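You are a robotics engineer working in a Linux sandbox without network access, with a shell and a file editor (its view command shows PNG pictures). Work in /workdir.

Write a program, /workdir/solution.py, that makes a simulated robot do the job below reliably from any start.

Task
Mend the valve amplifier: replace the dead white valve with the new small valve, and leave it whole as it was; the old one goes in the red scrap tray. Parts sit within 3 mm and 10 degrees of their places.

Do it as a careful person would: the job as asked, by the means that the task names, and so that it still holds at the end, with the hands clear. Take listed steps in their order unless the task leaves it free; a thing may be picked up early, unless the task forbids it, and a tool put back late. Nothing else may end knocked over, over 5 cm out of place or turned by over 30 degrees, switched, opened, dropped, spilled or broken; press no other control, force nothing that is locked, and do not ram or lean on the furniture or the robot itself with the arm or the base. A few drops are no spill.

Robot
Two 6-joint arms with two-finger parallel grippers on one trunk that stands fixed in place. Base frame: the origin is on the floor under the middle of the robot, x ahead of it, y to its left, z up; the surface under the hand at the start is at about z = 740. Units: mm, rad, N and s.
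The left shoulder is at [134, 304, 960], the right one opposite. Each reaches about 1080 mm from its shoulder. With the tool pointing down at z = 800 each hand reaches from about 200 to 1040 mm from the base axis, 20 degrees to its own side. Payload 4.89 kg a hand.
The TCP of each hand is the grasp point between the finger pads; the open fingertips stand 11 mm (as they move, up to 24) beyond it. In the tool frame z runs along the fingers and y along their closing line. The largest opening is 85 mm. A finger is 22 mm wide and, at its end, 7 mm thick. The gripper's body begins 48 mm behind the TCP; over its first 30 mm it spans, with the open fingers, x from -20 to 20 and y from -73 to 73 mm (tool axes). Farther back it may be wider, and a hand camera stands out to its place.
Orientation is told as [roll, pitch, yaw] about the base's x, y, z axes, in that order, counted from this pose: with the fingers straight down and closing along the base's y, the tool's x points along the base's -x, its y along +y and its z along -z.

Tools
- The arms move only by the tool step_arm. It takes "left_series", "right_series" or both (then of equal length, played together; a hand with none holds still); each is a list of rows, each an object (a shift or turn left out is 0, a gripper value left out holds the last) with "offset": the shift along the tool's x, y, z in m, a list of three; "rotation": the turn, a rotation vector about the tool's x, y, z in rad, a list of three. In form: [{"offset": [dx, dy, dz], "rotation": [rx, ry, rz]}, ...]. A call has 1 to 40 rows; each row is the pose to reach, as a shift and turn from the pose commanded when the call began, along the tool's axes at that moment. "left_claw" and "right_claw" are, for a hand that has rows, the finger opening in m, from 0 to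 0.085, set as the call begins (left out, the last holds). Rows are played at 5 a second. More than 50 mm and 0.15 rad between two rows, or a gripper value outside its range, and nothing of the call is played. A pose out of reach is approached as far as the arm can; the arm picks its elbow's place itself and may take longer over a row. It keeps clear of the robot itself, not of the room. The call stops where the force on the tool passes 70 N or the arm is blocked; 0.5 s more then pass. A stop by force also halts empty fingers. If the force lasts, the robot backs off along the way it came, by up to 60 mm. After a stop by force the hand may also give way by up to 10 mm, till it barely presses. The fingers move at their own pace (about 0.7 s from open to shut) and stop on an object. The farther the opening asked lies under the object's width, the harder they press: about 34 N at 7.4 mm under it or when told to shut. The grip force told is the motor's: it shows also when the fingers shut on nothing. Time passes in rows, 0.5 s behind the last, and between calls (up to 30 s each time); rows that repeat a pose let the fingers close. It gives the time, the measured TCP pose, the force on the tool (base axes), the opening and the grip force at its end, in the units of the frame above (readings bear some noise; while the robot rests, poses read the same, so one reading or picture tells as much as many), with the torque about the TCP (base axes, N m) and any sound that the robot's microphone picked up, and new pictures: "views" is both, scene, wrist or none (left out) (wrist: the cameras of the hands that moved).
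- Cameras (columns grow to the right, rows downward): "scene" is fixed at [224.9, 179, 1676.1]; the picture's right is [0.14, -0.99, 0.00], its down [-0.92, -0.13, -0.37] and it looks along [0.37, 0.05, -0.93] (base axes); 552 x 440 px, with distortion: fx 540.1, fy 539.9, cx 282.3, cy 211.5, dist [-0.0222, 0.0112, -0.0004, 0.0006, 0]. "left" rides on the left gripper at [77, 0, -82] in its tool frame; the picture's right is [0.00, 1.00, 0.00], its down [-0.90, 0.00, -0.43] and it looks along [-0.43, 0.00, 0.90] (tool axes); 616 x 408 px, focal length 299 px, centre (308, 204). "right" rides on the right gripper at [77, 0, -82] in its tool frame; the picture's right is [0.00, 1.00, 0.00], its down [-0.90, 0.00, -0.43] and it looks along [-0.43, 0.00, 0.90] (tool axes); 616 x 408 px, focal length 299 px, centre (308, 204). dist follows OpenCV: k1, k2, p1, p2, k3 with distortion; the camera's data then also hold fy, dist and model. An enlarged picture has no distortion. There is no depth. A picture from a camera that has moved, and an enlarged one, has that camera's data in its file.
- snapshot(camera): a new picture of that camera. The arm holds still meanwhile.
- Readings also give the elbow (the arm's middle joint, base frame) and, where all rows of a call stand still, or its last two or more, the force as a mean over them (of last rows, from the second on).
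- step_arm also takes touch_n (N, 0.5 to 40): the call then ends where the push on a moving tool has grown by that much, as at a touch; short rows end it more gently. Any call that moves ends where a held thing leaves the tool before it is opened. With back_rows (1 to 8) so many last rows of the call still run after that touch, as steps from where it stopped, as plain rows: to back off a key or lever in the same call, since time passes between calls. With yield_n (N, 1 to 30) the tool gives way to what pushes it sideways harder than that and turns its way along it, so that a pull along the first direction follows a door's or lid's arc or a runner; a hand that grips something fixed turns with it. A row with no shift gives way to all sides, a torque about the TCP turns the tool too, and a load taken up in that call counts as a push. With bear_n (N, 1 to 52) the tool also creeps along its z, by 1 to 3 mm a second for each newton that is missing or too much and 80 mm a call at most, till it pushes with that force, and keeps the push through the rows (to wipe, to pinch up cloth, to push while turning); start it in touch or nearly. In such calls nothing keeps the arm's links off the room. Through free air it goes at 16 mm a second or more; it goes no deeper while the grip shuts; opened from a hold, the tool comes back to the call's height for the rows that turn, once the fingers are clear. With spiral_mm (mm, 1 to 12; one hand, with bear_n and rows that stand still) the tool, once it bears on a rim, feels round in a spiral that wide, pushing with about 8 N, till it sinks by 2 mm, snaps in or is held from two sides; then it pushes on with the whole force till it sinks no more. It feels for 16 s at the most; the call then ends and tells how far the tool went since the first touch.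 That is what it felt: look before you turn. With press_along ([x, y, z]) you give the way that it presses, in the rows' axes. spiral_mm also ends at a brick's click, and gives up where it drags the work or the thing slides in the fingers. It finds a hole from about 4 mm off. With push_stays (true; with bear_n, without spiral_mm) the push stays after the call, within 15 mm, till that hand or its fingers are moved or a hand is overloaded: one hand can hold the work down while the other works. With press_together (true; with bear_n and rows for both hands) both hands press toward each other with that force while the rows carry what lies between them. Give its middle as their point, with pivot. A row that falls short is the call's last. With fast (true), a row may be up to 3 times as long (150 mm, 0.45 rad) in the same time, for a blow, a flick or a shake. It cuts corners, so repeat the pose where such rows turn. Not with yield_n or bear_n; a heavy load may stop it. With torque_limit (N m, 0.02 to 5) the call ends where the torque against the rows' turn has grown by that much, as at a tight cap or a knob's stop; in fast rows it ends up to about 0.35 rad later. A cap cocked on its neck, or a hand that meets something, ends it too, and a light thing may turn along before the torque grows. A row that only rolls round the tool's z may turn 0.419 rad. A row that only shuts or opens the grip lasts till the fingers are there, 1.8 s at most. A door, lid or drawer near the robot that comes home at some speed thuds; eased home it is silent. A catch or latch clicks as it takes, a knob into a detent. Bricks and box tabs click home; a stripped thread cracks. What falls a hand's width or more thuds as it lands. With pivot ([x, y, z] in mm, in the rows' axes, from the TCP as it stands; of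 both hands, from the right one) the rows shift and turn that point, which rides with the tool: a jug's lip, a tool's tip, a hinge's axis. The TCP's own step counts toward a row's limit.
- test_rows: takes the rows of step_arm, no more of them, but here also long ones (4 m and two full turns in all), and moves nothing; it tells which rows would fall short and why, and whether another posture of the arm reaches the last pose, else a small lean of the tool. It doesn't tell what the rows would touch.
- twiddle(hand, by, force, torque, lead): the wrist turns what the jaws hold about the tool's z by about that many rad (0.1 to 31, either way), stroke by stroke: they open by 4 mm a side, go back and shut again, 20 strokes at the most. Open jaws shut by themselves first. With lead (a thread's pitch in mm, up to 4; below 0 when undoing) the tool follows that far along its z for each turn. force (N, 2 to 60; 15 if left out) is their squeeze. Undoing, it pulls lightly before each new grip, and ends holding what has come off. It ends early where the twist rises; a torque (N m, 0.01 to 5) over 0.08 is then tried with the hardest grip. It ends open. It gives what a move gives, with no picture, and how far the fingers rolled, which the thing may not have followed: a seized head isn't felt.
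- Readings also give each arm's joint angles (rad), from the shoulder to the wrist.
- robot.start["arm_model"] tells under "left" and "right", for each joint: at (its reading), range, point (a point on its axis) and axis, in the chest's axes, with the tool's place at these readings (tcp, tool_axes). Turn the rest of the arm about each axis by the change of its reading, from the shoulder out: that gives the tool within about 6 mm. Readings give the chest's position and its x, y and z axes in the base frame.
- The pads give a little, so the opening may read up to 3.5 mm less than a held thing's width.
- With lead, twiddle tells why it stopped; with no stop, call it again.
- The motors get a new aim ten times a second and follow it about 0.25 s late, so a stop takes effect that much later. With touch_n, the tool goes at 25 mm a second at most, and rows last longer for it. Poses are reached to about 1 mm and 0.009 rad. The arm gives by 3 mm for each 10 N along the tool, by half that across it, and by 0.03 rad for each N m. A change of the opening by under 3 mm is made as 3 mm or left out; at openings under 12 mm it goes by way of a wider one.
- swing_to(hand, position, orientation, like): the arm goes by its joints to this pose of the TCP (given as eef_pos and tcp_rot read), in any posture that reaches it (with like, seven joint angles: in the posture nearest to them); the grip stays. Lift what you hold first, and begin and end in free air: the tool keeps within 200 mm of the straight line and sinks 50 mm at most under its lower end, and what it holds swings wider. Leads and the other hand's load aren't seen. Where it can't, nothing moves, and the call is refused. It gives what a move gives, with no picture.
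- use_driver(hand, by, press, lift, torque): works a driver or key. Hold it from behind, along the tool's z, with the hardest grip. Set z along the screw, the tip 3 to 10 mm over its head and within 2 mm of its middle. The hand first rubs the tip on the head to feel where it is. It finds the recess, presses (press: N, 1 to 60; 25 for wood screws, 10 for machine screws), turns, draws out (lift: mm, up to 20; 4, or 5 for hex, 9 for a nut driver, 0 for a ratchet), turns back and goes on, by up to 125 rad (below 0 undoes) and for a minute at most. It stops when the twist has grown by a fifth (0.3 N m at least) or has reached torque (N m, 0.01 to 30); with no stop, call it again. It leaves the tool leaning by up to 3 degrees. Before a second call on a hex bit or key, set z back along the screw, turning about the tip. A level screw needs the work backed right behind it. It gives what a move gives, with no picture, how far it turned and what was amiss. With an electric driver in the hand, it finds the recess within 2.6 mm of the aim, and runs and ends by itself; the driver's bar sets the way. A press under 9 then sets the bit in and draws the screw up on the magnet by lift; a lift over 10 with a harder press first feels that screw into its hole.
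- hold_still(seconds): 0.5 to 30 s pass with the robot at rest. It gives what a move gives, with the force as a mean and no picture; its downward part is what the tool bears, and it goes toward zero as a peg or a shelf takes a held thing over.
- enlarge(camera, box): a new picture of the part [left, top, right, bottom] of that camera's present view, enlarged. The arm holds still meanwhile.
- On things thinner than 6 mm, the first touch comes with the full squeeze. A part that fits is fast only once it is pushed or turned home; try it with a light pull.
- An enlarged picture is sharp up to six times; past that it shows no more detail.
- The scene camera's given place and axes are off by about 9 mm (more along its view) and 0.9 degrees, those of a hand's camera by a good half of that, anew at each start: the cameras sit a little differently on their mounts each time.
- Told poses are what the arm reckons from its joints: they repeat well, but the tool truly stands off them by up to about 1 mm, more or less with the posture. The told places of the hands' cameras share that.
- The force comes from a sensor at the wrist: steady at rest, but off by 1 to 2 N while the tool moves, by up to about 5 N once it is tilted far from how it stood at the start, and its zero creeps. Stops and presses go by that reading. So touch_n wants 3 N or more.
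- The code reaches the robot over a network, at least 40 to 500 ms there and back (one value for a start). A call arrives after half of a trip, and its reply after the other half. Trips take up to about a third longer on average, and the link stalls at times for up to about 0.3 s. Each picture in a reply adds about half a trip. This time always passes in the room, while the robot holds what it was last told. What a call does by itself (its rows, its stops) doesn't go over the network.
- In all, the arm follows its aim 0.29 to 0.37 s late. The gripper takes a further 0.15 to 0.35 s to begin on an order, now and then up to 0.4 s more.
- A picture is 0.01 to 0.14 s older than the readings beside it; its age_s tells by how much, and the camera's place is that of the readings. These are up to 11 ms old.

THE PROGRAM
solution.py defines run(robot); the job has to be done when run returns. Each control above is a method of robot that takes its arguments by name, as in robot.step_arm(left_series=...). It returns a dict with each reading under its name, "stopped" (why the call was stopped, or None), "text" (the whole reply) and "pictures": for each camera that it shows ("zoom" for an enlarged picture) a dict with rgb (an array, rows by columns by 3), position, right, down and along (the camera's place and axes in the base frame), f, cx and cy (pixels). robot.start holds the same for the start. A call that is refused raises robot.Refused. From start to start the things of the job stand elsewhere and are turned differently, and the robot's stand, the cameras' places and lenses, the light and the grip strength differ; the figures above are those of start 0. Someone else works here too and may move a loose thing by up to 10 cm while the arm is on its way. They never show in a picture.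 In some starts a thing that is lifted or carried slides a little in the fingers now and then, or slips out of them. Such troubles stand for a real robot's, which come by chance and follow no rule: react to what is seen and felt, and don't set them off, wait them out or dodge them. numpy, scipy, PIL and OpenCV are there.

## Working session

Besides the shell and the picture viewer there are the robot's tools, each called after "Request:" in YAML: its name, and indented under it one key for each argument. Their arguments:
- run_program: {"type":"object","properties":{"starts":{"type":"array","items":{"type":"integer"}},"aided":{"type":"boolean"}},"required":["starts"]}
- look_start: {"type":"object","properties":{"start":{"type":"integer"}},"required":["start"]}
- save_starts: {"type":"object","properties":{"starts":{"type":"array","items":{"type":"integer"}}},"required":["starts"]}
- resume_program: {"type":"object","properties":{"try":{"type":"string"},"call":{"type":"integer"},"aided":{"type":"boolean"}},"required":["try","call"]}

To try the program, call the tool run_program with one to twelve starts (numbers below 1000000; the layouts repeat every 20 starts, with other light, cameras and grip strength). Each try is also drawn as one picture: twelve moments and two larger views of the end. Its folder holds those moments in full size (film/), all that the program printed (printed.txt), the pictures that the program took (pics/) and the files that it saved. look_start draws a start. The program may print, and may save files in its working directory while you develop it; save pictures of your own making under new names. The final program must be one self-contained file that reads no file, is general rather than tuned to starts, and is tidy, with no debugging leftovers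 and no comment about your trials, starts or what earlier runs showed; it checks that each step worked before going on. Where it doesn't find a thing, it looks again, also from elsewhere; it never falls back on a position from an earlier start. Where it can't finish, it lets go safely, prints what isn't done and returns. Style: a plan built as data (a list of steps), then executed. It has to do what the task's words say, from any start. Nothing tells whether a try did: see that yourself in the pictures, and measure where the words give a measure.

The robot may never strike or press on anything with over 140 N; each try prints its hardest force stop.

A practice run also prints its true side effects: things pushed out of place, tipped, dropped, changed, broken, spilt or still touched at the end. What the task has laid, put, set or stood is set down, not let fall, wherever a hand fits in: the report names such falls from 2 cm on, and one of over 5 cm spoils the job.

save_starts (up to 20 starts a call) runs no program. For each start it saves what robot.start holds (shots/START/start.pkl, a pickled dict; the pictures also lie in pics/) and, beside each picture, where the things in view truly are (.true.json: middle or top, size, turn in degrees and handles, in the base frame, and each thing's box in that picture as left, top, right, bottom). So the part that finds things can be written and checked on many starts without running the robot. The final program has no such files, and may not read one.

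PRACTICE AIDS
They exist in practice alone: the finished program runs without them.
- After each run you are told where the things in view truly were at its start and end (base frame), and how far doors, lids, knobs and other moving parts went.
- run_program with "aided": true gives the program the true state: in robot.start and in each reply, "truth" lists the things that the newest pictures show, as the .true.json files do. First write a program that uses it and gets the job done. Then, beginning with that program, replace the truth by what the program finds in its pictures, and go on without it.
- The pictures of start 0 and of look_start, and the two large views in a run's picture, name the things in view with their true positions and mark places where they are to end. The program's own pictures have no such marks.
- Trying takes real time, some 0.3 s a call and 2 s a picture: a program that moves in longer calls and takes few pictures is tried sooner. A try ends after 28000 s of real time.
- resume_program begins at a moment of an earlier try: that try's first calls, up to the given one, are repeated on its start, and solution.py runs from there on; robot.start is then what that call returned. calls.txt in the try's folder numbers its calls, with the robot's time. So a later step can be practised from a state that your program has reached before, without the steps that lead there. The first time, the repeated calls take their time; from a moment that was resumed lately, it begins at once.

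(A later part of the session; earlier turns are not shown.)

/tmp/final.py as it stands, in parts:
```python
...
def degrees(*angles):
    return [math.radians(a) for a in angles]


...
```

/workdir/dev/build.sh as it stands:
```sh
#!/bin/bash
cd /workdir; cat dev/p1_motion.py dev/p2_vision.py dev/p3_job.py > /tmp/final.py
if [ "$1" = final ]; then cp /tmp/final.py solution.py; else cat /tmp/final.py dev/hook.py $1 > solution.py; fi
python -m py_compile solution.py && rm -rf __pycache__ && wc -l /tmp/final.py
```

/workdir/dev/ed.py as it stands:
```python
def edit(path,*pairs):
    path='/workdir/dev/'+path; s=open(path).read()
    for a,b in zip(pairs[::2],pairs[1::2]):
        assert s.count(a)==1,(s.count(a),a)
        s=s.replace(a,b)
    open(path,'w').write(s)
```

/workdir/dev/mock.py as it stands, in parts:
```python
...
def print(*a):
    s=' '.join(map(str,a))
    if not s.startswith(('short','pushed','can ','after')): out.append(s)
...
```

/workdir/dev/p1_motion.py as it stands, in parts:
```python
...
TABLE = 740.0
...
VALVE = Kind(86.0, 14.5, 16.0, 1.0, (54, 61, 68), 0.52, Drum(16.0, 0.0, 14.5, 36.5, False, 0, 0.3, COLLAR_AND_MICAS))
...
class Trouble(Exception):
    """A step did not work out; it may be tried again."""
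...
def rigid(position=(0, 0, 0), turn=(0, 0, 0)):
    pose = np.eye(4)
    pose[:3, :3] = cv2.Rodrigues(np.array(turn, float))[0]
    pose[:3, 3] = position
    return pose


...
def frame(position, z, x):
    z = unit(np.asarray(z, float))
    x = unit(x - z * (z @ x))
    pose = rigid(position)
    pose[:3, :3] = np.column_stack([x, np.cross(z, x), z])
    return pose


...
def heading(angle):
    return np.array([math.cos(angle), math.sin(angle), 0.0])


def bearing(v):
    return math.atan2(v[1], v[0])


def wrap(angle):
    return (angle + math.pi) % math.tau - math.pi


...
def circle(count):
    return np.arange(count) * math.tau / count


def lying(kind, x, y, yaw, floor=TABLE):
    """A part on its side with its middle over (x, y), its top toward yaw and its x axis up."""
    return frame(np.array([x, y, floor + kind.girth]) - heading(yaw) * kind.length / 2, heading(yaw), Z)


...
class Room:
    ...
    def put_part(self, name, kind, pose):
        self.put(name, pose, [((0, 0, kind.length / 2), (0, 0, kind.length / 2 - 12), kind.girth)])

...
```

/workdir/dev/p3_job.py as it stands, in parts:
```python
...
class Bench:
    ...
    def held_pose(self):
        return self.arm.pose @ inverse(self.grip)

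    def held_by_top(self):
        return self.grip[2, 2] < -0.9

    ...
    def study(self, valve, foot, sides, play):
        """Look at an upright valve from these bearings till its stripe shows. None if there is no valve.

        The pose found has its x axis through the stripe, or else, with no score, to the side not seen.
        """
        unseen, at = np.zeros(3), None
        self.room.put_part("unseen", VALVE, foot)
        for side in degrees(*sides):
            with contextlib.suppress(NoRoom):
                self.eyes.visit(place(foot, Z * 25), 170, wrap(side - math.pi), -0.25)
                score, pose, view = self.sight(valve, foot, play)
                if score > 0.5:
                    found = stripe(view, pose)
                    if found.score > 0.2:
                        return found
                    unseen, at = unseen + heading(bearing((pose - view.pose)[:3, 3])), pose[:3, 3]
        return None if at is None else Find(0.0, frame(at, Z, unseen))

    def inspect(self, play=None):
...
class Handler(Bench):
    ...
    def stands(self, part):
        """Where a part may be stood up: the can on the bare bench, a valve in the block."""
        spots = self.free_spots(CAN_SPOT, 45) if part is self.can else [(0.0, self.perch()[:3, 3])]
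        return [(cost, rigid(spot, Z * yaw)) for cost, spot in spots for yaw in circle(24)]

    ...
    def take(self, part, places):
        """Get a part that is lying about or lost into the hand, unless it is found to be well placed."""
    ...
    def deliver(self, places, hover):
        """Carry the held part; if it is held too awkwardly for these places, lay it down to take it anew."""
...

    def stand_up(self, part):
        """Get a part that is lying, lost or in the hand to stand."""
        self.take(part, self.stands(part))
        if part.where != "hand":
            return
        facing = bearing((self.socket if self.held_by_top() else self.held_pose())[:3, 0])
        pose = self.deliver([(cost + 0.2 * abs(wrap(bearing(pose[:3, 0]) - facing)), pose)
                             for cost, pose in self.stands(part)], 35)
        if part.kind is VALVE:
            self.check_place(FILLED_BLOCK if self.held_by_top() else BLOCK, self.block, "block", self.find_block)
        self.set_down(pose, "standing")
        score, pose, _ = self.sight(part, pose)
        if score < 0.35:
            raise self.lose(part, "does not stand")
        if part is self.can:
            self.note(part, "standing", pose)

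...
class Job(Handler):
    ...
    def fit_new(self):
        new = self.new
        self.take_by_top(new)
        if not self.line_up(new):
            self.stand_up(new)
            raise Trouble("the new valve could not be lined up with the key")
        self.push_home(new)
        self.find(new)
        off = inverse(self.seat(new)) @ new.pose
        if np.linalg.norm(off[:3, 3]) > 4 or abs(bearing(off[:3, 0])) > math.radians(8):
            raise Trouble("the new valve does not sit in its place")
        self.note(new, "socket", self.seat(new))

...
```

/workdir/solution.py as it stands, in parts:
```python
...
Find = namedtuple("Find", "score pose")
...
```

View /workdir/runs/040_start307/film.png

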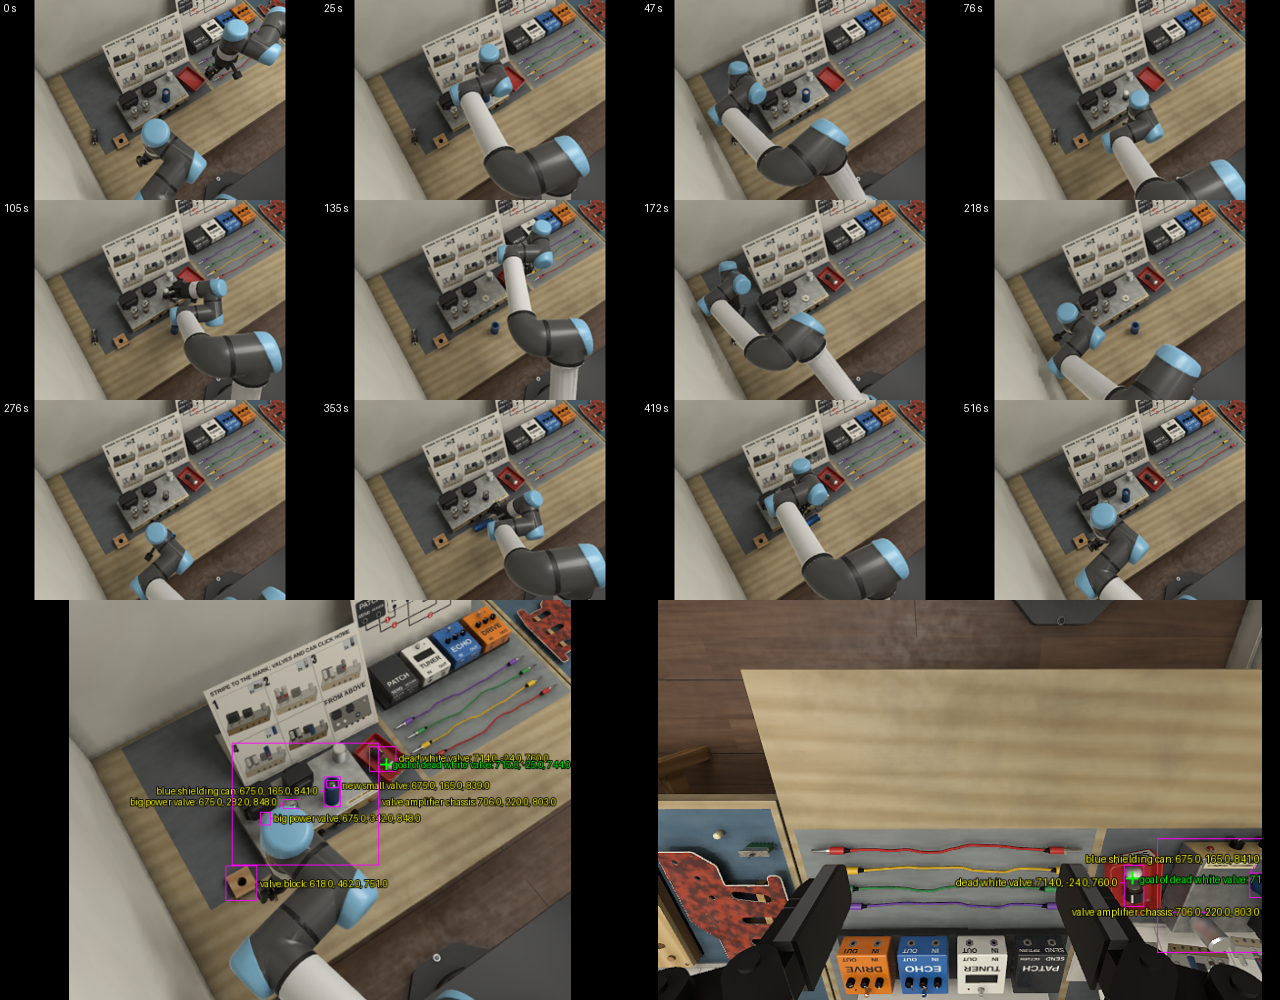

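```bash
cd /workdir && ls runs/040_start307 runs/040_start307/film; ls runs/040_start307/pics | tail -5; cat dev/lg; cat dev/montage.py; sed -n 1,400p runs/040_start305/calls.txt | cut -c1-170 | sed -n 115,175p
```

```text
runs/040_start307:
calls.txt
film
film.png
pics
printed.txt
solution.py

runs/040_start307/film:
00_0s.png
01_25s.png
02_47s.png
03_76s.png
04_105s.png
05_135s.png
06_172s.png
07_218s.png
08_276s.png
09_353s.png
10_419s.png
11_516s.png
279_zoom.png
282_zoom.json
282_zoom.png
284_zoom.json
284_zoom.png
#!/bin/bash
# lg run from to  [all]
f=$(ls -d /workdir/runs/$1 | head -1)/log.txt
awk -v a=${2:-0} -v b=${3:-9999} '{s=substr($0,2,3)+0; if (substr($0,1,1)!="[" || (s>=a && s<=b)) print}' $f | { if [ -z "$4" ]; then grep -v "  arm .*o [0-9.]*  *$"; else cat; fi; } | sed 's/the force on the tool changed by as much as was asked.*/TOUCH/; s/  */ /g; s/^\[ *\([0-9]*\) [0-9.]*\]/\1/; s/\.0\([],]\)/\1/g; s/ cpu .*//; s/\[ /[/g; s/ small valve//; s/ white valve//; s/blue shielding //' | awk '$2=="align"{if($3==n){if($4>s){s=$4;l=$0}}else{if(l)print l;n=$3;s=$4;l=$0};next}{if(l)print l;l="";n="";print}END{if(l)print l}' | cut -c1-${W:-150}
"""montage of a run's own pictures: pm.py RUN from to [cols] [w]"""
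import sys,glob,cv2,numpy as np,os
run,a,b=sys.argv[1],int(sys.argv[2]),int(sys.argv[3]); cols=int(sys.argv[4]) if len(sys.argv)>4 else 4; w=int(sys.argv[5]) if len(sys.argv)>5 else 380
ims=[]
for f in sorted(glob.glob(f'/workdir/runs/{run}/pics/*_zoom.png')):
    n=int(os.path.basename(f)[:3])
    if a<=n<=b:
        im=cv2.imread(f); im=cv2.resize(im,(w,w*2//3),interpolation=cv2.INTER_AREA); cv2.putText(im,str(n),(4,18),0,0.6,(0,255,255),2); ims.append(im)
while len(ims)%cols: ims.append(np.zeros_like(ims[0]))
cv2.imwrite('/workdir/pics/m.png',np.vstack([np.hstack(ims[i:i+cols]) for i in range(0,len(ims),cols)]))
115 284.5 s step_arm
116 284.7 s enlarge
117 289.4 s step_arm
118 289.6 s enlarge
119 297.1 s step_arm
120 297.3 s enlarge
121 298.6 s step_arm
122 301.2 s step_arm
123 303.2 s step_arm
124 303.4 s enlarge
125 306.2 s step_arm
126 306.4 s enlarge
127 315.6 s step_arm
128 315.8 s enlarge
129 316.9 s enlarge
130 325.9 s step_arm
131 326.1 s enlarge
132 326.9 s enlarge
133 328.3 s step_arm
134 331.9 s step_arm
135 333.7 s step_arm
136 335.9 s step_arm
137 336.1 s enlarge
138 343.7 s step_arm
139 343.9 s enlarge
140 348.4 s step_arm
141 348.6 s enlarge
142 353.3 s step_arm
143 353.5 s enlarge
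144 360.9 s step_arm
145 361.1 s enlarge
146 362.4 s step_arm
147 365.0 s step_arm
148 367.4 s step_arm
149 367.6 s enlarge
150 370.4 s step_arm
151 370.6 s enlarge
152 380.1 s step_arm
153 380.2 s enlarge
154 381.3 s enlarge
155 390.2 s step_arm
156 390.4 s enlarge
157 391.2 s enlarge
158 392.6 s step_arm
159 396.1 s step_arm
160 397.9 s step_arm
161 400.1 s step_arm
162 400.3 s enlarge
163 407.8 s step_arm
164 408.0 s enlarge
165 412.6 s step_arm
166 412.8 s enlarge
167 417.5 s step_arm
168 417.7 s enlarge
169 425.1 s step_arm
170 425.3 s enlarge
171 426.7 s step_arm
172 429.2 s step_arm
173 431.8 s step_arm
174 432.0 s enlarge
175 434.8 s step_arm
```

```bash
cd /workdir && ls runs/040_start305/pics | sed -n 1,400p | grep png | tr '\n' ' ' | cut -c1-2200; python dev/montage.py 040_start305 128 185 4 380; cp pics/m.png pics/m305.png;  python dev/montage.py 040_start307 250 290 4 380; cp pics/m.png pics/m307.png; grep -h "can middle" -r runs/*/printed.txt | head -3; cat dev/hook.py | head -80
```

```text
000_left.png 000_right.png 000_scene.png 003_zoom.png 006_zoom.png 008_zoom.png 011_zoom.png 013_zoom.png 016_zoom.png 018_zoom.png 021_zoom.png 023_zoom.png 026_zoom.png 029_zoom.png 032_zoom.png 034_zoom.png 037_zoom.png 040_zoom.png 045_zoom.png 047_zoom.png 050_zoom.png 056_zoom.png 059_zoom.png 061_zoom.png 068_zoom.png 070_zoom.png 073_zoom.png 074_zoom.png 082_zoom.png 084_zoom.png 087_zoom.png 090_zoom.png 092_zoom.png 094_zoom.png 097_zoom.png 100_zoom.png 104_zoom.png 106_zoom.png 109_zoom.png 116_zoom.png 118_zoom.png 120_zoom.png 123_zoom.png 127_zoom.png 129_zoom.png 132_zoom.png 133_zoom.png 138_zoom.png 141_zoom.png 143_zoom.png 145_zoom.png 148_zoom.png 152_zoom.png 154_zoom.png 157_zoom.png 158_zoom.png 160_zoom.png 161_zoom.png 167_zoom.png 169_zoom.png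 171_zoom.png 174_zoom.png 176_zoom.png 180_zoom.png 182_zoom.png 185_zoom.png 186_zoom.png 188_zoom.png 189_zoom.png 195_zoom.png 197_zoom.png 199_zoom.png 201_zoom.png 204_zoom.png 208_zoom.png 210_zoom.png 212_zoom.png 213_zoom.png 216_zoom.png 217_zoom.png 222_zoom.png 224_zoom.png 226_zoom.png 229_zoom.png 231_zoom.png 235_zoom.png 237_zoom.png 240_zoom.png 241_zoom.png 243_zoom.png 244_zoom.png 249_zoom.png 252_zoom.png 254_zoom.png 256_zoom.png 258_zoom.png 262_zoom.png 264_zoom.png 267_zoom.png 268_zoom.png 270_zoom.png 271_zoom.png 276_zoom.png 278_zoom.png 281_zoom.png 283_zoom.png 285_zoom.png 289_zoom.png 291_zoom.png 293_zoom.png 294_zoom.png 297_zoom.png 298_zoom.png 303_zoom.png 305_zoom.png 307_zoom.png 310_zoom.png 312_zoom.png 316_zoom.png 318_zoom.png 320_zoom.png 321_zoom.png 323_zoom.png 324_zoom.png 326_zoom.png 327_zoom.png 330_zoom.png 337_zoom.png 339_zoom.png 343_zoom.png 345_zoom.png 347_zoom.png 351_zoom.png 358_zoom.png 360_zoom.png 362_zoom.png 364_zoom.png 366_zoom.png 


# ---- development only
import pickle as _pk, traceback as _tb, time as _time
_log = open("log.txt", "w"); _shots = []; _truth = {}; _now = [0.0]; _calls = [0]
np.set_printoptions(precision=1, suppress=True, linewidth=200)
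_print = print
def _say(*a):
    _print("[%3d %5.1f]" % (_calls[0], _now[0]), *a, file=_log, flush=True)
def print(*a):
    _say("PRINT", *a); _print(*a)
def _pp(p):
    return "%s z%s x%s" % (p[:3, 3], np.round(p[:3, 2] * 100).astype(int), np.round(p[:3, 0] * 100).astype(int))
class _Robot:
    def __init__(s, r): s._r = r; s.start = r.start; s.Refused = r.Refused; s._t(r.start)
    def _t(s, rep):
        for t in rep.get("truth", []) or []:
            if t["name"] in ("new small valve", "dead white valve", "blue shielding can", "valve block", "red scrap tray", "valve amplifier chassis"):
                v = (t["centre"], t["yaw"], t["tilt"])
                if _truth.get(t["name"]) != v: _say("   truth", t["name"], *v)
                _truth[t["name"]] = v
            elif "centre" in t:
                k = (t["name"], round((t["centre"][1] - 7) / 30)); v = (t["centre"], t["yaw"], t["tilt"])
                if _truth.setdefault(k, v) != v: _say("   MOVED", t["name"], *_truth[k], "->", *v)
                _truth[k] = v
    def __getattr__(s, n):
        f = getattr(s._r, n)
        def g(**k):
            _calls[0] += 1
            rep = f(**k); _now[0] = rep.get("t", _now[0])
            if n == "step_arm":
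                rows = k.get("left_series") or k.get("right_series")
                _say("  arm", len(rows), {a: b for a, b in k.items() if "series" not in a and a != "press_along"}, rep["left_eef_pos"], rep["left_tcp_rot"], "F", rep["left_ft_force"], "o", rep["left_opening"], rep["stopped"] or "", rep.get("heard", ""))
            s._t(rep)
            return rep
        return g
_shoot = Eyes.shoot
def _shoot2(self, *a, **k):
    v = _shoot(self, *a, **k); v.n = len(_shots); v.marks = []
    _shots.append(dict(rgb=v.rgb.astype(np.uint8), told=v.told, error=v.mount_error, f=v.focal, centre=v.centre, scale=v.scale, tool=self.arm.pose, opening=self.arm.opening,
                       marks=v.marks, call=_calls[0], blind=np.packbits(np.isnan(v.soft[..., 0]))))
    return v
Eyes.shoot = _shoot2
_search, _align, _stripe, _calibrate = search, align, stripe, calibrate
def search(views, t, *a, **k):
    f = _search(views, t, *a, **k)
    _say("  search", [v.n for v in views], list(t.probes)[0], "%.2f" % f.score, place(f.pose, t.centre), "%.0f" % math.degrees(t.yaw_of(f.pose)))
    for v in views: v.marks.append(("s", f.score, v.project(place(f.pose, np.vstack(list(t.probes.values()))))))
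    return f
def align(vs, drum, *a, **k):
    f = _align(vs, drum, *a, **k)
    _say("  align", vs[0].n, "%.2f" % f.score, _pp(f.pose))
    for v in vs: v.marks.append(("a", f.score, outline(v, drum, f.pose)[1]))
    return f
_hunt = hunt
def hunt(vs, kind, *a):
    f = _hunt(vs, kind, *a)
    _say("  hunt", [v.n for v in vs], "%.2f" % f.score, "mid", middle(kind, f.pose), np.round(100 * f.pose[:3, 2]), "w %.2f" % whiteness(vs, f.pose))
    for v in vs: v.marks.append(("s", f.score, np.vstack([outline(v, kind.drum, f.pose)[1], v.project(place(f.pose, np.outer(range(0, 87, 6), Z)))])))
    return f
_pinpoint = pinpoint
def pinpoint(v, t, *a):
    f = _pinpoint(v, t, *a)
    _say("  pinpoint", v.n, list(t.probes)[0], "%.2f" % f.score, place(f.pose, t.centre))
    return f
def stripe(v, pose):
    f = _stripe(v, pose)
    _say("  stripe", v.n, "%.2f" % f.score, "%.1f" % math.degrees(bearing(f.pose[:3, 0])))
    v.marks.append(("t", f.score, v.project(place(f.pose, lattice([16], [0], range(16, 36, 3))))))
    return f
def calibrate(views, can):
    f = _calibrate(views, can); e = views[0].mount_error
    _say("  calibrate %.2f" % f.score, _pp(f.pose), e[:3], np.degrees(e[3:]))
    return f
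def _wrap(cls, name):
    f = getattr(cls, name)
    def g(self, *a, **k):
        t0 = _time.process_time(); r = f(self, *a, **k)
        if name == "reach": _say(" reach cost %.2f" % r.cost, _pp(r.poses[0]), "cpu %.1f" % (_time.process_time() - t0))
        if name == "note_grip": _say(" held", a[0].name, "in tool", _pp(inverse(a[1])))
```

View /workdir/pics/m305.png

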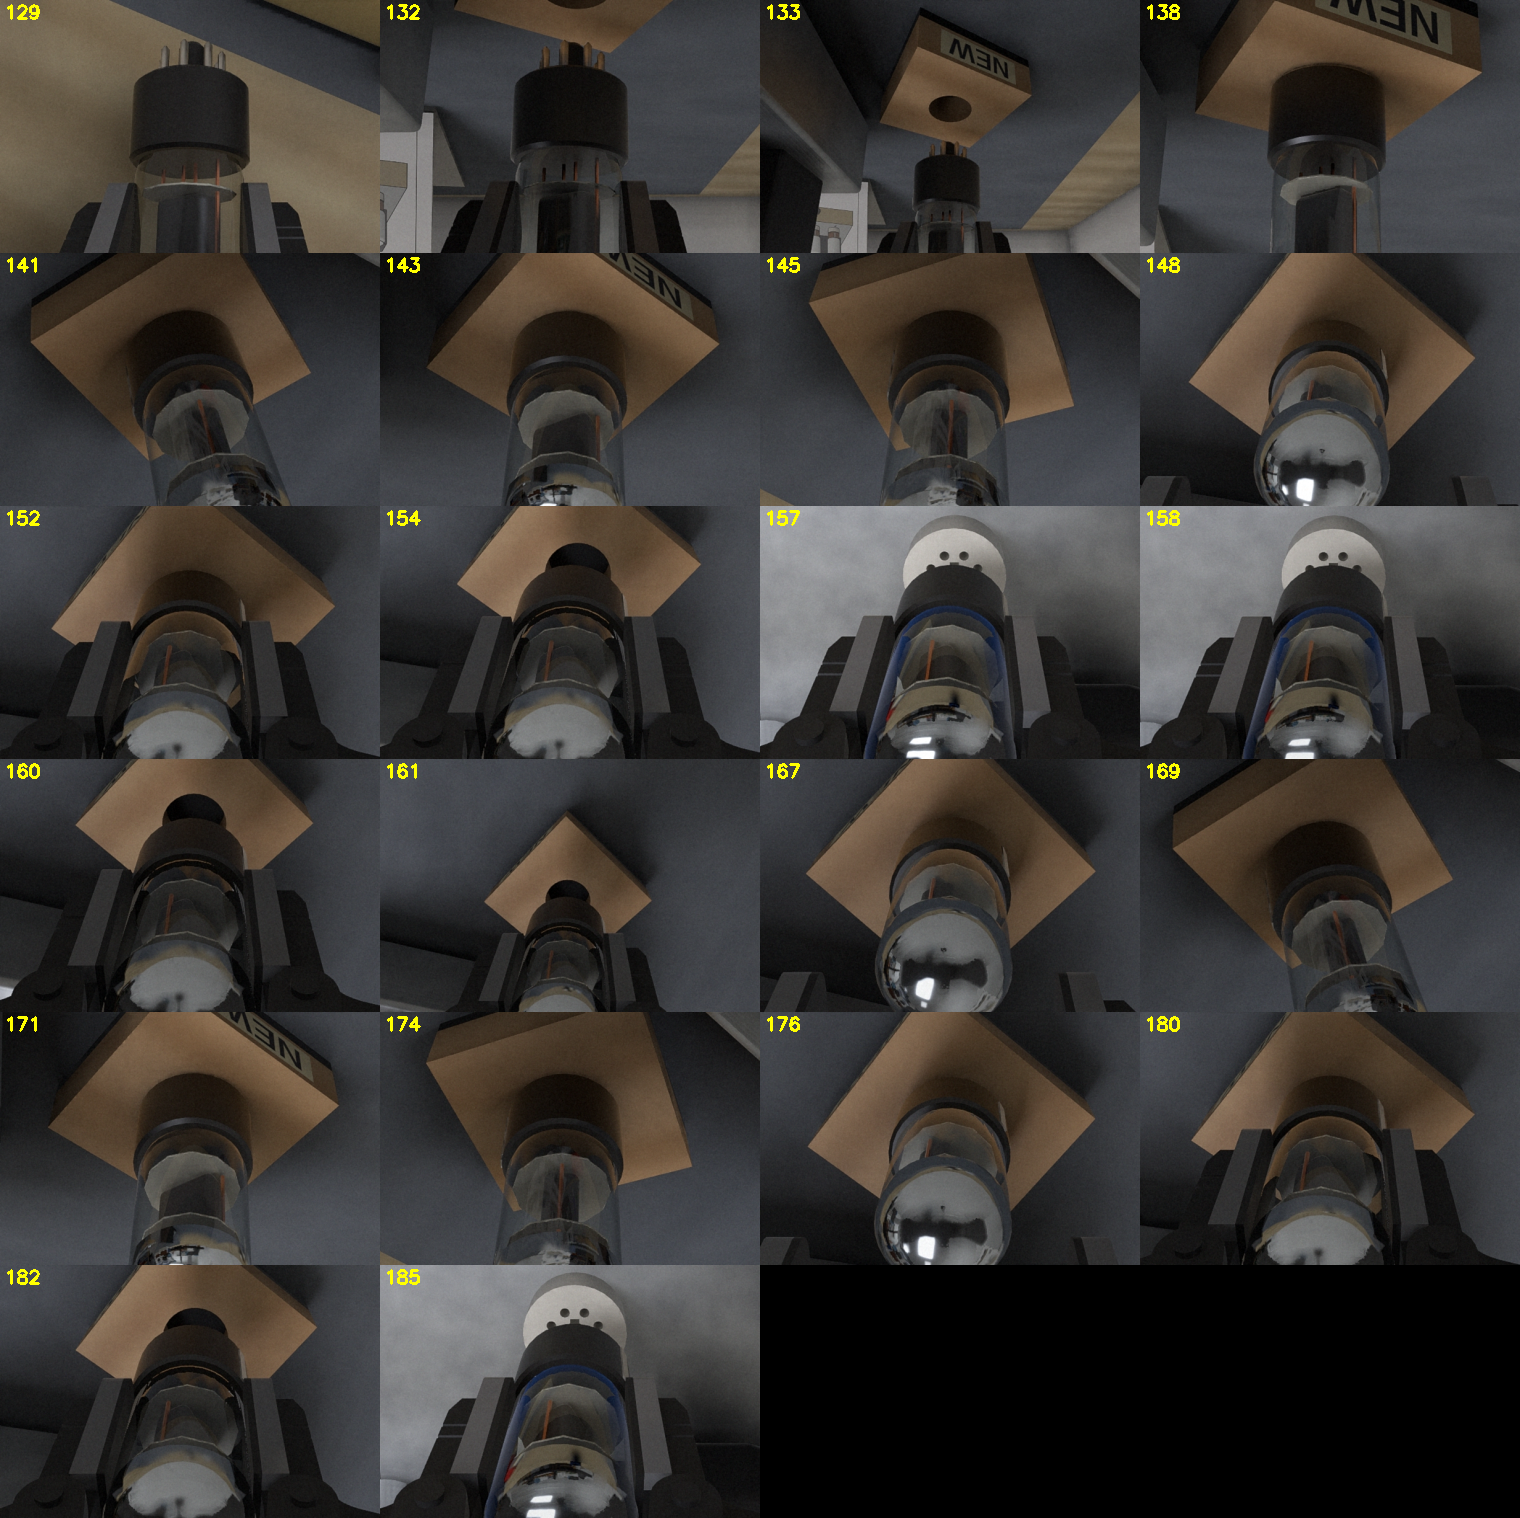

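View /workdir/pics/m307.png

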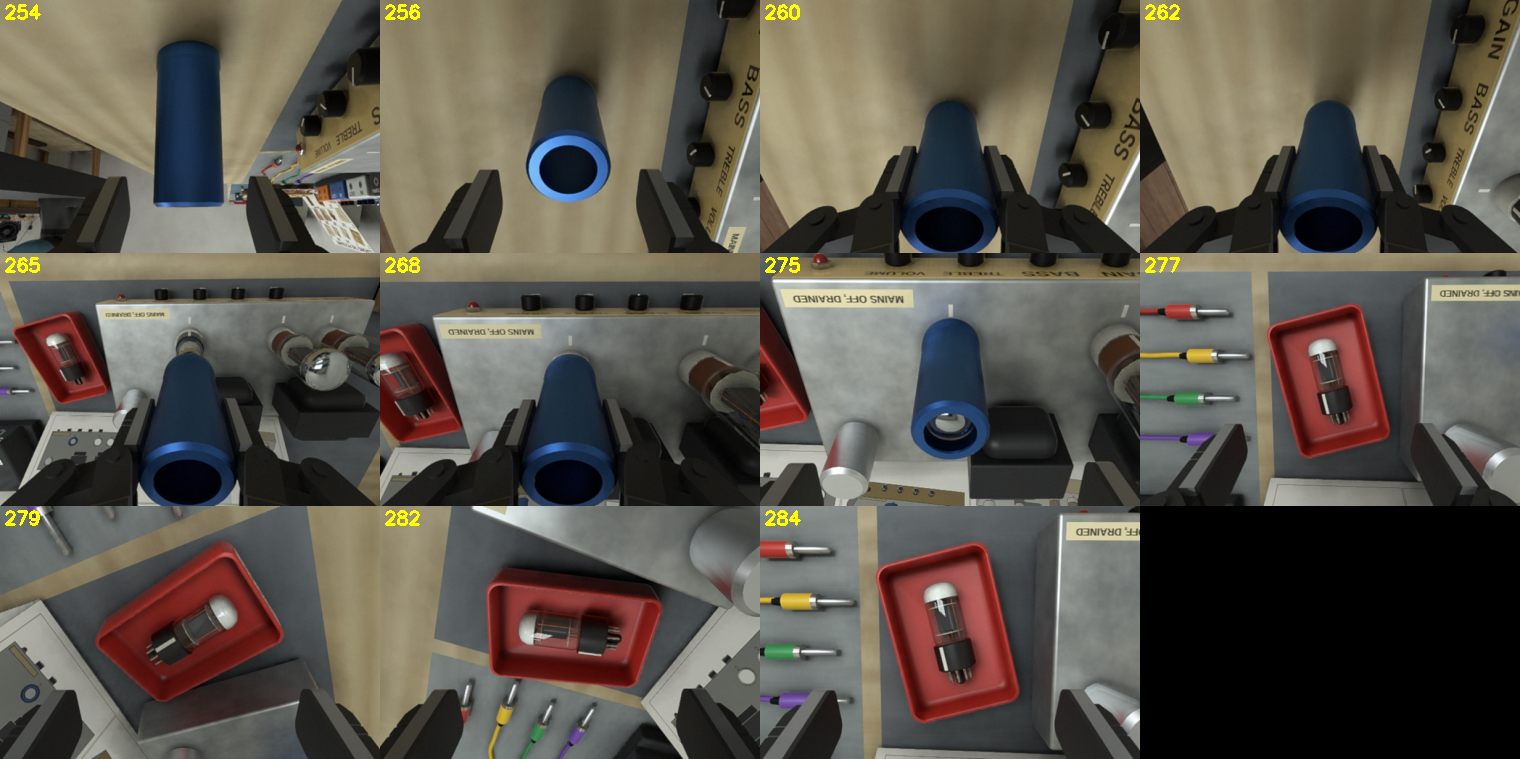

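```bash
cd /workdir && python - <<'E'
import json,glob,os,numpy as np
for f in sorted(glob.glob('runs/040_start305/pics/*_zoom.json')):
    n=int(os.path.basename(f)[:3])
    if 136<=n<=332:
        d=json.load(open(f)); p=np.array(d['position']); v=p-[757,397,770]
        if np.hypot(*v[:2])<200: print(n,int(np.degrees(np.arctan2(v[1],v[0]))%360),int(np.hypot(*v[:2])),int(v[2]),end=' | ')
E
echo; cat dev/x_play.py | head -30; cat dev/mk; wc -l dev/mock.py; python dev/montage.py 040_start305 296 330 5 300
```

```text
138 179 162 85 | 141 314 112 130 | 143 189 141 172 | 145 311 108 133 | 148 99 68 182 | 152 100 72 127 | 154 100 71 156 | 160 104 73 162 | 161 104 73 162 | 167 104 70 181 | 169 314 111 130 | 171 190 141 172 | 174 311 108 134 | 176 99 69 182 | 180 99 72 127 | 182 99 72 157 | 188 104 74 163 | 189 104 74 162 | 195 104 71 181 | 197 314 112 130 | 199 189 140 173 | 201 311 108 134 | 204 99 68 182 | 208 99 72 127 | 210 99 72 157 | 216 90 73 161 | 217 90 73 161 | 222 89 68 182 | 224 314 110 131 | 226 189 141 173 | 229 311 108 132 | 231 98 68 181 | 235 99 73 127 | 237 99 72 157 | 243 105 74 162 | 244 105 74 162 | 249 104 72 181 | 252 314 111 131 | 254 189 140 173 | 256 311 108 133 | 258 99 70 182 | 262 98 72 128 | 264 99 72 158 | 270 105 73 163 | 271 105 73 163 | 276 104 70 182 | 278 314 112 130 | 281 190 141 172 | 283 311 108 134 | 285 99 70 181 | 289 99 73 128 | 291 99 73 157 | 297 105 73 163 | 298 105 73 163 | 303 104 69 182 | 305 314 112 130 | 307 189 141 171 | 310 311 108 132 | 312 99 68 182 | 316 99 72 128 | 318 99 72 157 | 


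# ---- development only: put parts in awkward places and let the program get them back
import random as _random
_rng = _random.Random()
def _drop(job, part, kind):
    for _ in range(25):
        a = _rng.uniform(0, math.tau); want = None; high = _rng.uniform(8, 25)
        wall = job.room.groups["wall"][0][0] if "wall" in job.room.groups else None
        if kind == "block": at = job.block[:3, 3] + heading(a) * _rng.uniform(22, 36) + Z * 23; want = a; high = 5
        if kind == "tray": at = place(job.tray, heading(a) * [62, 42, 0]) + Z * 34; want = a; high = 5
        if kind == "deck": at = job.near(_rng.uniform(-30, 30), _rng.uniform(-100, 70), DECK + 14); high = 5
        if kind == "knobs": at = job.near(_rng.uniform(-85, -70), _rng.uniform(-80, 150), DECK - 10); want = 0; high = 5
        if kind == "gap": at = job.near(job.near(0, 0)[0] * 0 + job.tray[0, 3] - job.socket[0, 3] + _rng.uniform(-30, 30), -133, DECK + 2); want = 0; high = 3
        if kind == "side": at = job.near(_rng.uniform(-20, 80), 243, DECK + 2); want = 0; high = 3
        if kind == "front": at = job.near(-72, _rng.uniform(-90, 160), DECK - 15); want = math.pi / 2; high = 3
        if kind == "cap": at = job.near(_rng.uniform(50, 60), _rng.uniform(-70, -40), DECK + 25); want = _rng.uniform(0.3, 1.6); high = 5
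        if kind == "wedge": at = job.block[:3, 3] * [1, 0, 0] + job.near(0, 243, DECK + 2) * [0, 1, 1] + X * _rng.uniform(-20, 20); want = 0; high = 3
        if kind == "wall": at = place(wall, (_rng.uniform(-200, -50), -500 - 45, 0)); at[2] = TABLE + 5; want = 0; high = 3
        options = []
        for yaw in circle(24):
            tool = attitude(yaw); held = tool @ inverse(job.grip)
            low = part.kind.length / 2 * abs(held[2, 2]) + part.kind.girth
            off = 0 if want is None else abs(math.sin(bearing(held[:3, 2]) - want))
            if off < 0.2: options.append(Option(_rng.random(), [moved(tool, at + Z * (low + high) - middle(part.kind, held))]))
            if want is None and off > 0: pass
        with contextlib.suppress(NoRoom):
            job.pilot.reach(options, None, (), part.gape); break
    _say("INJECT", part.name, kind); _print("x: DROP", part.name, kind)
    job.lose(part, ""); job.arm.fingers(part.gape); job.arm.line(moved(job.arm.aim, Z * 50), rest=8)
#!/bin/bash
cd /workdir; (python dev/mock.py $1 $3 > /tmp/a.txt 2>&1 &  python dev/mock.py $2 $3 > /tmp/b.txt 2>&1; wait); cat /tmp/a.txt /tmp/b.txt | cut -c1-${W:-330}
132 dev/mock.py
```

View /workdir/pics/m.png

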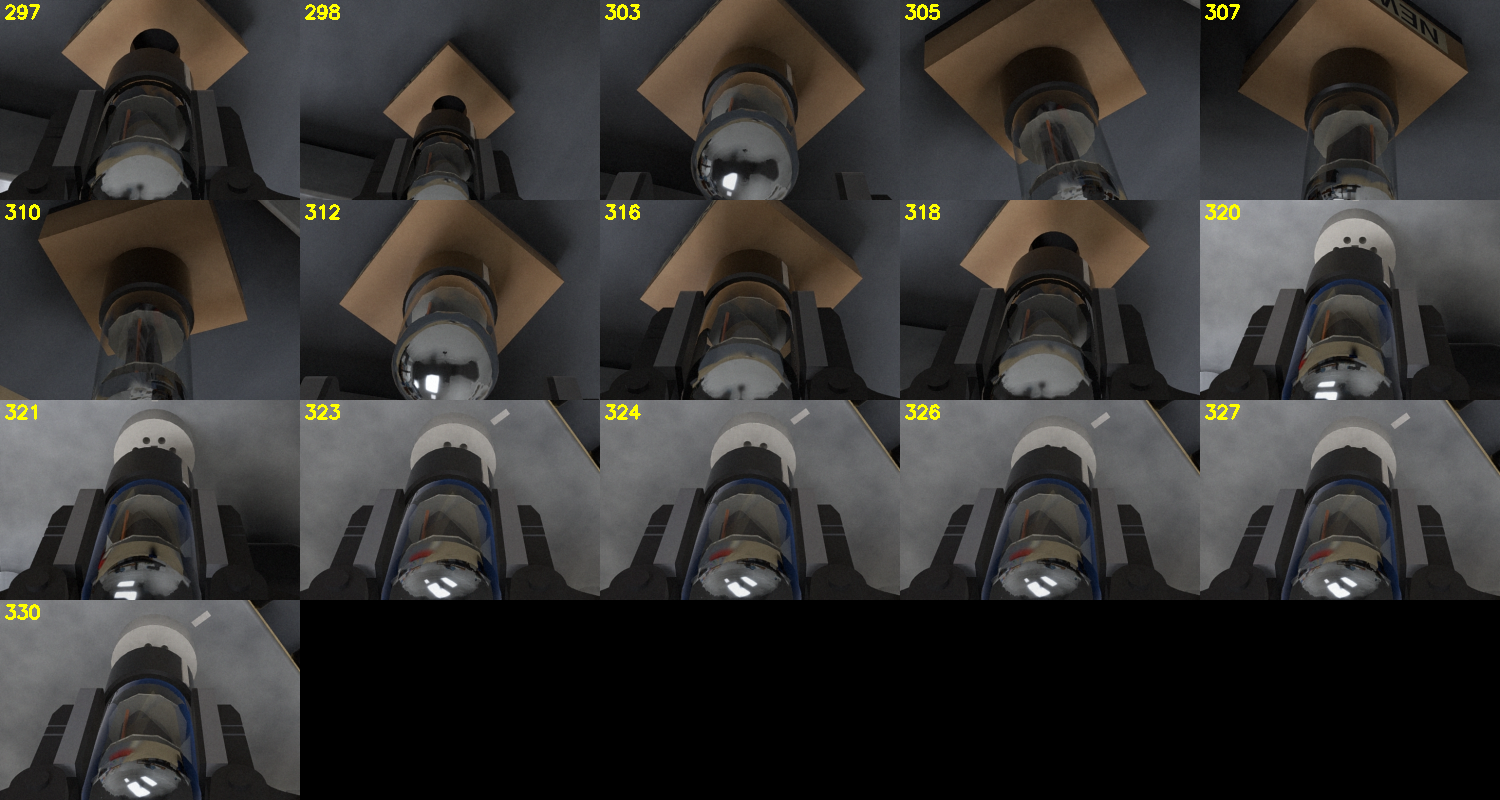

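```bash
cd /workdir && cat dev/mock.py
```

```text
"""planning-only test: python dev/mock.py layouts(0-19 | r100-140) [slip_prob]"""
import sys,pickle,time,types,random,traceback,os
os.environ['OMP_NUM_THREADS']='1'; os.environ['OPENBLAS_NUM_THREADS']='1'
sys.path.insert(0,'/workdir/dev')
from layouts import layouts
for _f in ('p1_motion','p2_vision','p3_job'): exec(compile(open(f'/workdir/dev/{_f}.py').read(),_f,'exec'))
np.set_printoptions(precision=1,suppress=True,linewidth=170)
out=[]; _print=print
def print(*a):
    s=' '.join(map(str,a))
    if not s.startswith(('short','pushed','can ','after')): out.append(s)
if os.environ.get('SPOT'): CAN_SPOT,SPARE_SPOT=eval(os.environ['SPOT'])
class Refused(Exception): pass
class Bot:
    Refused=Refused
    def __init__(s,start): s.start=start; s.r=dict(start); s.calls=0; s.job=None
    def step_arm(s,left_series=None,right_series=None,left_claw=None,**o):
        s.calls+=1; r=s.r=dict(s.r,stopped=None,heard='snap' if 'bear_n' in o else '')
        if not left_series: return r
        arm=s.job.arm; a=arm.angles; T=arm.aim
        for row in left_series:
            P=arm.aim@rigid(np.array(row['offset'])*1000,row['rotation'])
            d=inverse(T)@P; assert np.linalg.norm(d[:3,3])<50 and np.linalg.norm(turn_of(d))<0.15
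            b=arm.linkage.solve(P,a)
            if b is None: out.append('!ik'); break
            a,T=b,P
        r['left_eef_pos']=T[:3,3]; r['left_tcp_rot']=Rotation.from_matrix(T[:3,:3]*[-1,1,-1]).as_euler('xyz')
        j=np.zeros(7); j[Linkage.JOINTS]=a; r['left_joint angles']=j
        if left_claw is not None:
            c=round(left_claw*1000,3); r['left_opening']={19:28.5,30:40.3}.get(c,c)
        job=s.job
        if job.held and left_claw is None and not o and rng.random()<SLIP and job.held_pose()[2,3]>770: job.drop(); r['left_opening']=19
        return r
class V:
    def __init__(s,pose): s.pose=pose
    def without(s,*a): return s
    def means(s,p): return Look(*np.zeros((4,1)))
def shoot(self,*a,**k): return V(self.arm.pose@self.mount)
Eyes.shoot=shoot
def kind_of(t):
    k=list(t.probes)[0]; return {'rim':'can','body':'can','base':'valve','hole':'block','floor':'tray','left_foot':'leaflet','bench':'wall'}[k]
def search(views,t,centre,reach,*a,**k):
    kd=kind_of(t); W=JOB.W
    for n in {'valve':['new valve','dead valve']}.get(kd,[kd]):
        P=W[n]
        if kd in('leaflet','wall'): return Find(.9,P)
        if kd=='valve' and n in JOB.room.groups and len(JOB.cur)and n not in JOB.cur: continue
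        if kd in ('valve','can') and (JOB.held and JOB.held.name==n or abs(P[2,2]-t.laid(0)[2,2])>.5 or abs(P[2,3]-t.laid(0)[2,3])>3): continue
        if np.all(np.abs(place(P,t.centre)[:2]-centre[:2])<=np.array(reach)+3): return Find(.95,P if abs(P[2,2])>.5 else frame(P[:3,3],P[:3,2],Z))
    return Find(0.,moved(t.laid(0),[*centre[:2],0]))
def pinpoint(view,t,pose,reach): return search([view],t,place(pose,t.centre),reach)
def hunt(views,kind,centre,reach,gaps):
    P=JOB.W[JOB.cur[0]]; m=middle(kind,P); ax=P[:3,2]*(-1 if kind is CAN and P[2,2]<0 else 1)
    ok=np.all(np.abs(m-centre)[:2]<=np.array(reach)+3) and gaps(m[None])[0]>kind.girth-6
    return Find(.9*ok,frame(m-ax*kind.length/2,ax,Z if abs(ax[2])<.97 else -X))
def align_free(views,drum,pose): return Find(.9,pose)
def whiteness(views,pose): return .4
def calibrate(views,can): return Find(.9,can)
def stripe(view,pose):
    if JOB.held: P=JOB.arm.pose@JOB.inside
    else: P=min((JOB.W[n] for n in('new valve','dead valve')),key=lambda p:apart(p,pose))
    return Find(float(abs(bearing(place(inverse(P),view.pose[:3,3])))<1.15),P)
def upside_down(view,pose): return JOB.W['can'][2,2]<-.9
class Mock(Job):
    def remove_can(s):
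        super().remove_can()
        if os.environ.get('FLIP'): s.W['can']=s.W['can']@rigid(Z*92,X*math.pi)
    def turn_over(s,part): s.log.append('TURN'); super().turn_over(part)
    cur=()
    def find(s,part): s.cur=[part.name]; super().find(part); s.cur=()
    def sight(s,part,pose,play=None):
        P=s.W[part.name]; ok=abs(P[2,2])>.9 and apart(P,pose)<6
        if pose[2,2]<.9: return (.9*(np.linalg.norm(middle(part.kind,P)-middle(part.kind,pose))<6),pose,s.eyes.shoot())
        return (0.9*ok,frame(P[:3,3],Z,pose[:3,0]) if ok else pose,s.eyes.shoot())
    def inspect(s,*a): s.grip_seen=True; return s.eyes.shoot()
    def note_grip(s,part,grip):
        if s.held is None: s.inside=inverse(grip)@inverse(part.pose)@s.W[part.name]; s.log.append('%s%d/%d'%(part.name[0],round(math.degrees(math.asin(-grip[2,2]))),s.cost))
        super().note_grip(part,grip)
    def lift(s,h): s.arm.line(moved(s.arm.aim,Z*h))
    def feel_down(s,goal,beyond): s.arm.line(goal); return 0.
    def release(s,where,pose):
        s.W[s.held.name]=s.arm.pose@s.inside; super().release(where,pose)
    def drag(s,part):
        a=part.pose; s.log.append('DRAG'); super().drag(part); s.W[part.name]=moved(s.W[part.name],(part.pose-a)[:3,3]); s.log.append(str((part.pose-a)[:2,3]))
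    def drop(s):
        part=s.held; m=middle(part.kind,s.held_pose()); s.log.append('DROP')
        for _ in range(99):
            x,y=m[:2]+[rng.gauss(0,30),rng.gauss(0,30)]; yaw=rng.uniform(-3,3)
            l=place(inverse(s.socket),(x,y,0)); fl=DECK if abs(-l[0]-38)<85 and abs(-l[1]-55)<170 else TABLE
            P=lying(part.kind,x,y,yaw,fl)@spin(rng.randrange(4)*math.pi/2) if part.kind is VALVE or rng.random()<.5 else rigid((x,y,fl))
            if s.room.clearance(part_balls(part.kind,moved(P,Z*14)),('table',))>0: break
        s.W[part.name]=P; s.log.append(str(place(inverse(s.socket),middle(part.kind,P))*[-1,-1,1]))
PLAN[3]=PLAN[3]._replace(action=Mock.remove_can)
_reach=Pilot.reach
def reach(self,*a,**k):
    r=_reach(self,*a,**k); JOB.cost=r.cost; return r
Pilot.reach=reach
_route=Pilot.route
def route(self,goal,claw,berth,pace):
    r=_route(self,goal,claw,berth,pace)
    if r is not None and berth<15: JOB.log.append('T%d@%s'%(berth,sys._getframe(3).f_code.co_name))
    if r is not None and len(self.load) and os.environ.get('H'): JOB.log.append('h%d'%max(p[2,3] for p in r))
    return r
Pilot.route=route
def world(n):
    L=layouts(); T=L[n%20]; g=lambda k:(np.array(T[k][0],float),math.radians(T[k][1]))
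    S=g('blue shielding can')[0]; W={}; side=rng.choice((-1,1))*math.pi/2
    b,by=g('valve block'); t,ty=g('red scrap tray') if 'red scrap tray' in T else g('scrap tray'); v,vy=g('new small valve'); l,ly=g('valve leaflet') if 'valve leaflet' in T else (S+[290,60,0],-1.57); vy-=math.radians(78)
    if n>=20:
        S2=np.array([rng.uniform(525,825),rng.uniform(115,215),0]); l=l+S2-S; S=S2
        t=S+[rng.uniform(-100,126),rng.uniform(-200,-180),0]; b=S+[rng.uniform(-80,130),rng.uniform(279,331),0]
        while True:
            v=S+[rng.uniform(-200,110),rng.uniform(150,400),0]; vy=rng.uniform(-3.2,3.2)
            r=Room(); r.put('c',rigid((*S[:2],0)),CHASSIS+FITTINGS); r.put('b',rigid((*b[:2],TABLE),Z*by),[((0,0,11),(30,30,11),0)])
            if r.clearance(part_balls(VALVE,lying(VALVE,*v[:2],vy)),('table',))>8: break
    W['can']=rigid((*S[:2],DECK)); W['dead valve']=rigid((*S[:2],DECK+1),Z*math.pi); W['new valve']=lying(VALVE,*v[:2],vy)@spin(side)
    W['block']=rigid((*b[:2],TABLE),Z*by); W['tray']=rigid((*t[:2],TABLE),Z*(ty+math.pi/2)); W['wall']=rigid((S[0],S[1]+rng.uniform(471,486),TABLE))
    W['leaflet']=moved(LEAFLET.laid(ly+math.pi/2),(l[0]-66,l[1],0))
    return W,'S%s v%s %.0f b%s'%(S[:2].round(),(v-S)[:2].round(),math.degrees(vy),(b-S)[:2].round())
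if __name__=='__main__':
    SLIP=float(sys.argv[2]) if len(sys.argv)>2 else 0
    ns=[n for a in sys.argv[1].split(',') for n in range(int(a.split('-')[0]),int(a.split('-')[-1])+1)]
    _Job=Job
    for n in ns:
        rng=random.Random(n); out.clear(); t0=time.process_time()
        bot=Bot(pickle.load(open(f'/workdir/shots/{n%20}/start.pkl','rb'))); JOB=bot.job=Mock(bot); JOB.W,desc=world(n); JOB.log=[]
        Job=lambda r:JOB
        try: run(bot)
        except Exception: out.append(traceback.format_exc()[-700:])
        msgs=[m for i,m in enumerate(out) if m not in out[:i]]
        ok=out[-1]=='The valve is replaced.'
        if not ok or len(msgs)>1 or os.environ.get('V'): _print(n,'ok' if ok else 'FAIL',desc,'calls',bot.calls,'cpu %.0f'%(time.process_time()-t0),' '.join(JOB.log),[m.split(': ')[-1][:70] if 'Not done' not in m and 'Error' not in m else m[-500 if 'Error' in m else 0:][:500 if 'Error' in m else 40] for m in msgs if 'replaced' not in m],flush=True)
```

```bash
cd /workdir/dev && rm -rf /tmp/dev_bak9 && cp -r /workdir/dev /tmp/dev_bak9 && cp /workdir/solution.py /tmp/solution_040.py && python - <<'E'
from ed import edit
edit('p1_motion.py', '''def lying(kind, x, y, yaw, floor=TABLE):''', '''def farthest(bearings):
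    """The bearing that lies farthest from all of these."""
    return max(circle(36), key=lambda angle: min(abs(wrap(angle - other)) for other in bearings))


def lying(kind, x, y, yaw, floor=TABLE):''')
edit('p3_job.py', '''        """Look at an upright valve from these bearings till its stripe shows. None if there is no valve.

        The pose found has its x axis through the stripe, or else, with no score, to the side not seen.
        """
        unseen, at = np.zeros(3), None
        self.room.put_part("unseen", VALVE, foot)
        for side in degrees(*sides):
''', '''        """Look at an upright valve from these bearings, then from others, till its stripe shows.

        The pose found has its x axis through the stripe, or else, with no score, to the side least
        seen. None if there is no valve.
        """
        seen, at = [], None
        self.room.put_part("unseen", VALVE, foot)
        for side in itertools.chain(degrees(*sides), (farthest(seen) for _ in range(2) if seen)):
''')
edit('p3_job.py', '''                    unseen, at = unseen + heading(bearing((pose - view.pose)[:3, 3])), pose[:3, 3]
        return None if at is None else Find(0.0, frame(at, Z, unseen))
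''', '''                    seen.append(bearing((view.pose - pose)[:3, 3]))
                    at = pose[:3, 3]
        return Find(0.0, rigid(at, Z * farthest(seen))) if seen else None
''')
edit('p3_job.py', '''    def stand_up(self, part):
        """Get a part that is lying, lost or in the hand to stand."""
        self.take(part, self.stands(part))
        if part.where != "hand":
            return
        facing = bearing((self.socket if self.held_by_top() else self.held_pose())[:3, 0])
        pose = self.deliver([(cost + 0.2 * abs(wrap(bearing(pose[:3, 0]) - facing)), pose)
                             for cost, pose in self.stands(part)], 35)
''', '''    def stand_up(self, part, facing=None):
        """Get a part that is lying, lost or in the hand to stand; if a bearing is given, facing about that way."""
        self.take(part, self.stands(part))
        if part.where != "hand":
            return
        weight = 1.5
        if facing is None:
            weight, facing = 0.2, bearing((self.socket if self.held_by_top() else self.held_pose())[:3, 0])
        pose = self.deliver([(cost + weight * abs(wrap(bearing(pose[:3, 0]) - facing)), pose)
                             for cost, pose in self.stands(part)], 35)
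''')
edit('p3_job.py', '''            self.stand_up(new)
            raise Trouble("the new valve could not be lined up''', '''            self.stand_up(new, bearing(new.pose[:3, 0]) + math.pi / 2)
            raise Trouble("the new valve could not be lined up''')
edit('mock.py', "[:3,3])))<1.15),P)", "[:3,3])))<(.85 if JOB.held else 1.0)),P)")
edit('mock.py', "side=rng.choice((-1,1))*math.pi/2", "side=rng.uniform(-3.14,3.14)")
E
cd /workdir && awk 'length>120' dev/p*.py; dev/build.sh && time timeout 570 dev/mk 0-9,100-109 10-19,110-119
```

```text
1875 /tmp/final.py
real	3m29.464s
user	6m41.860s
sys	0m0.241s
```

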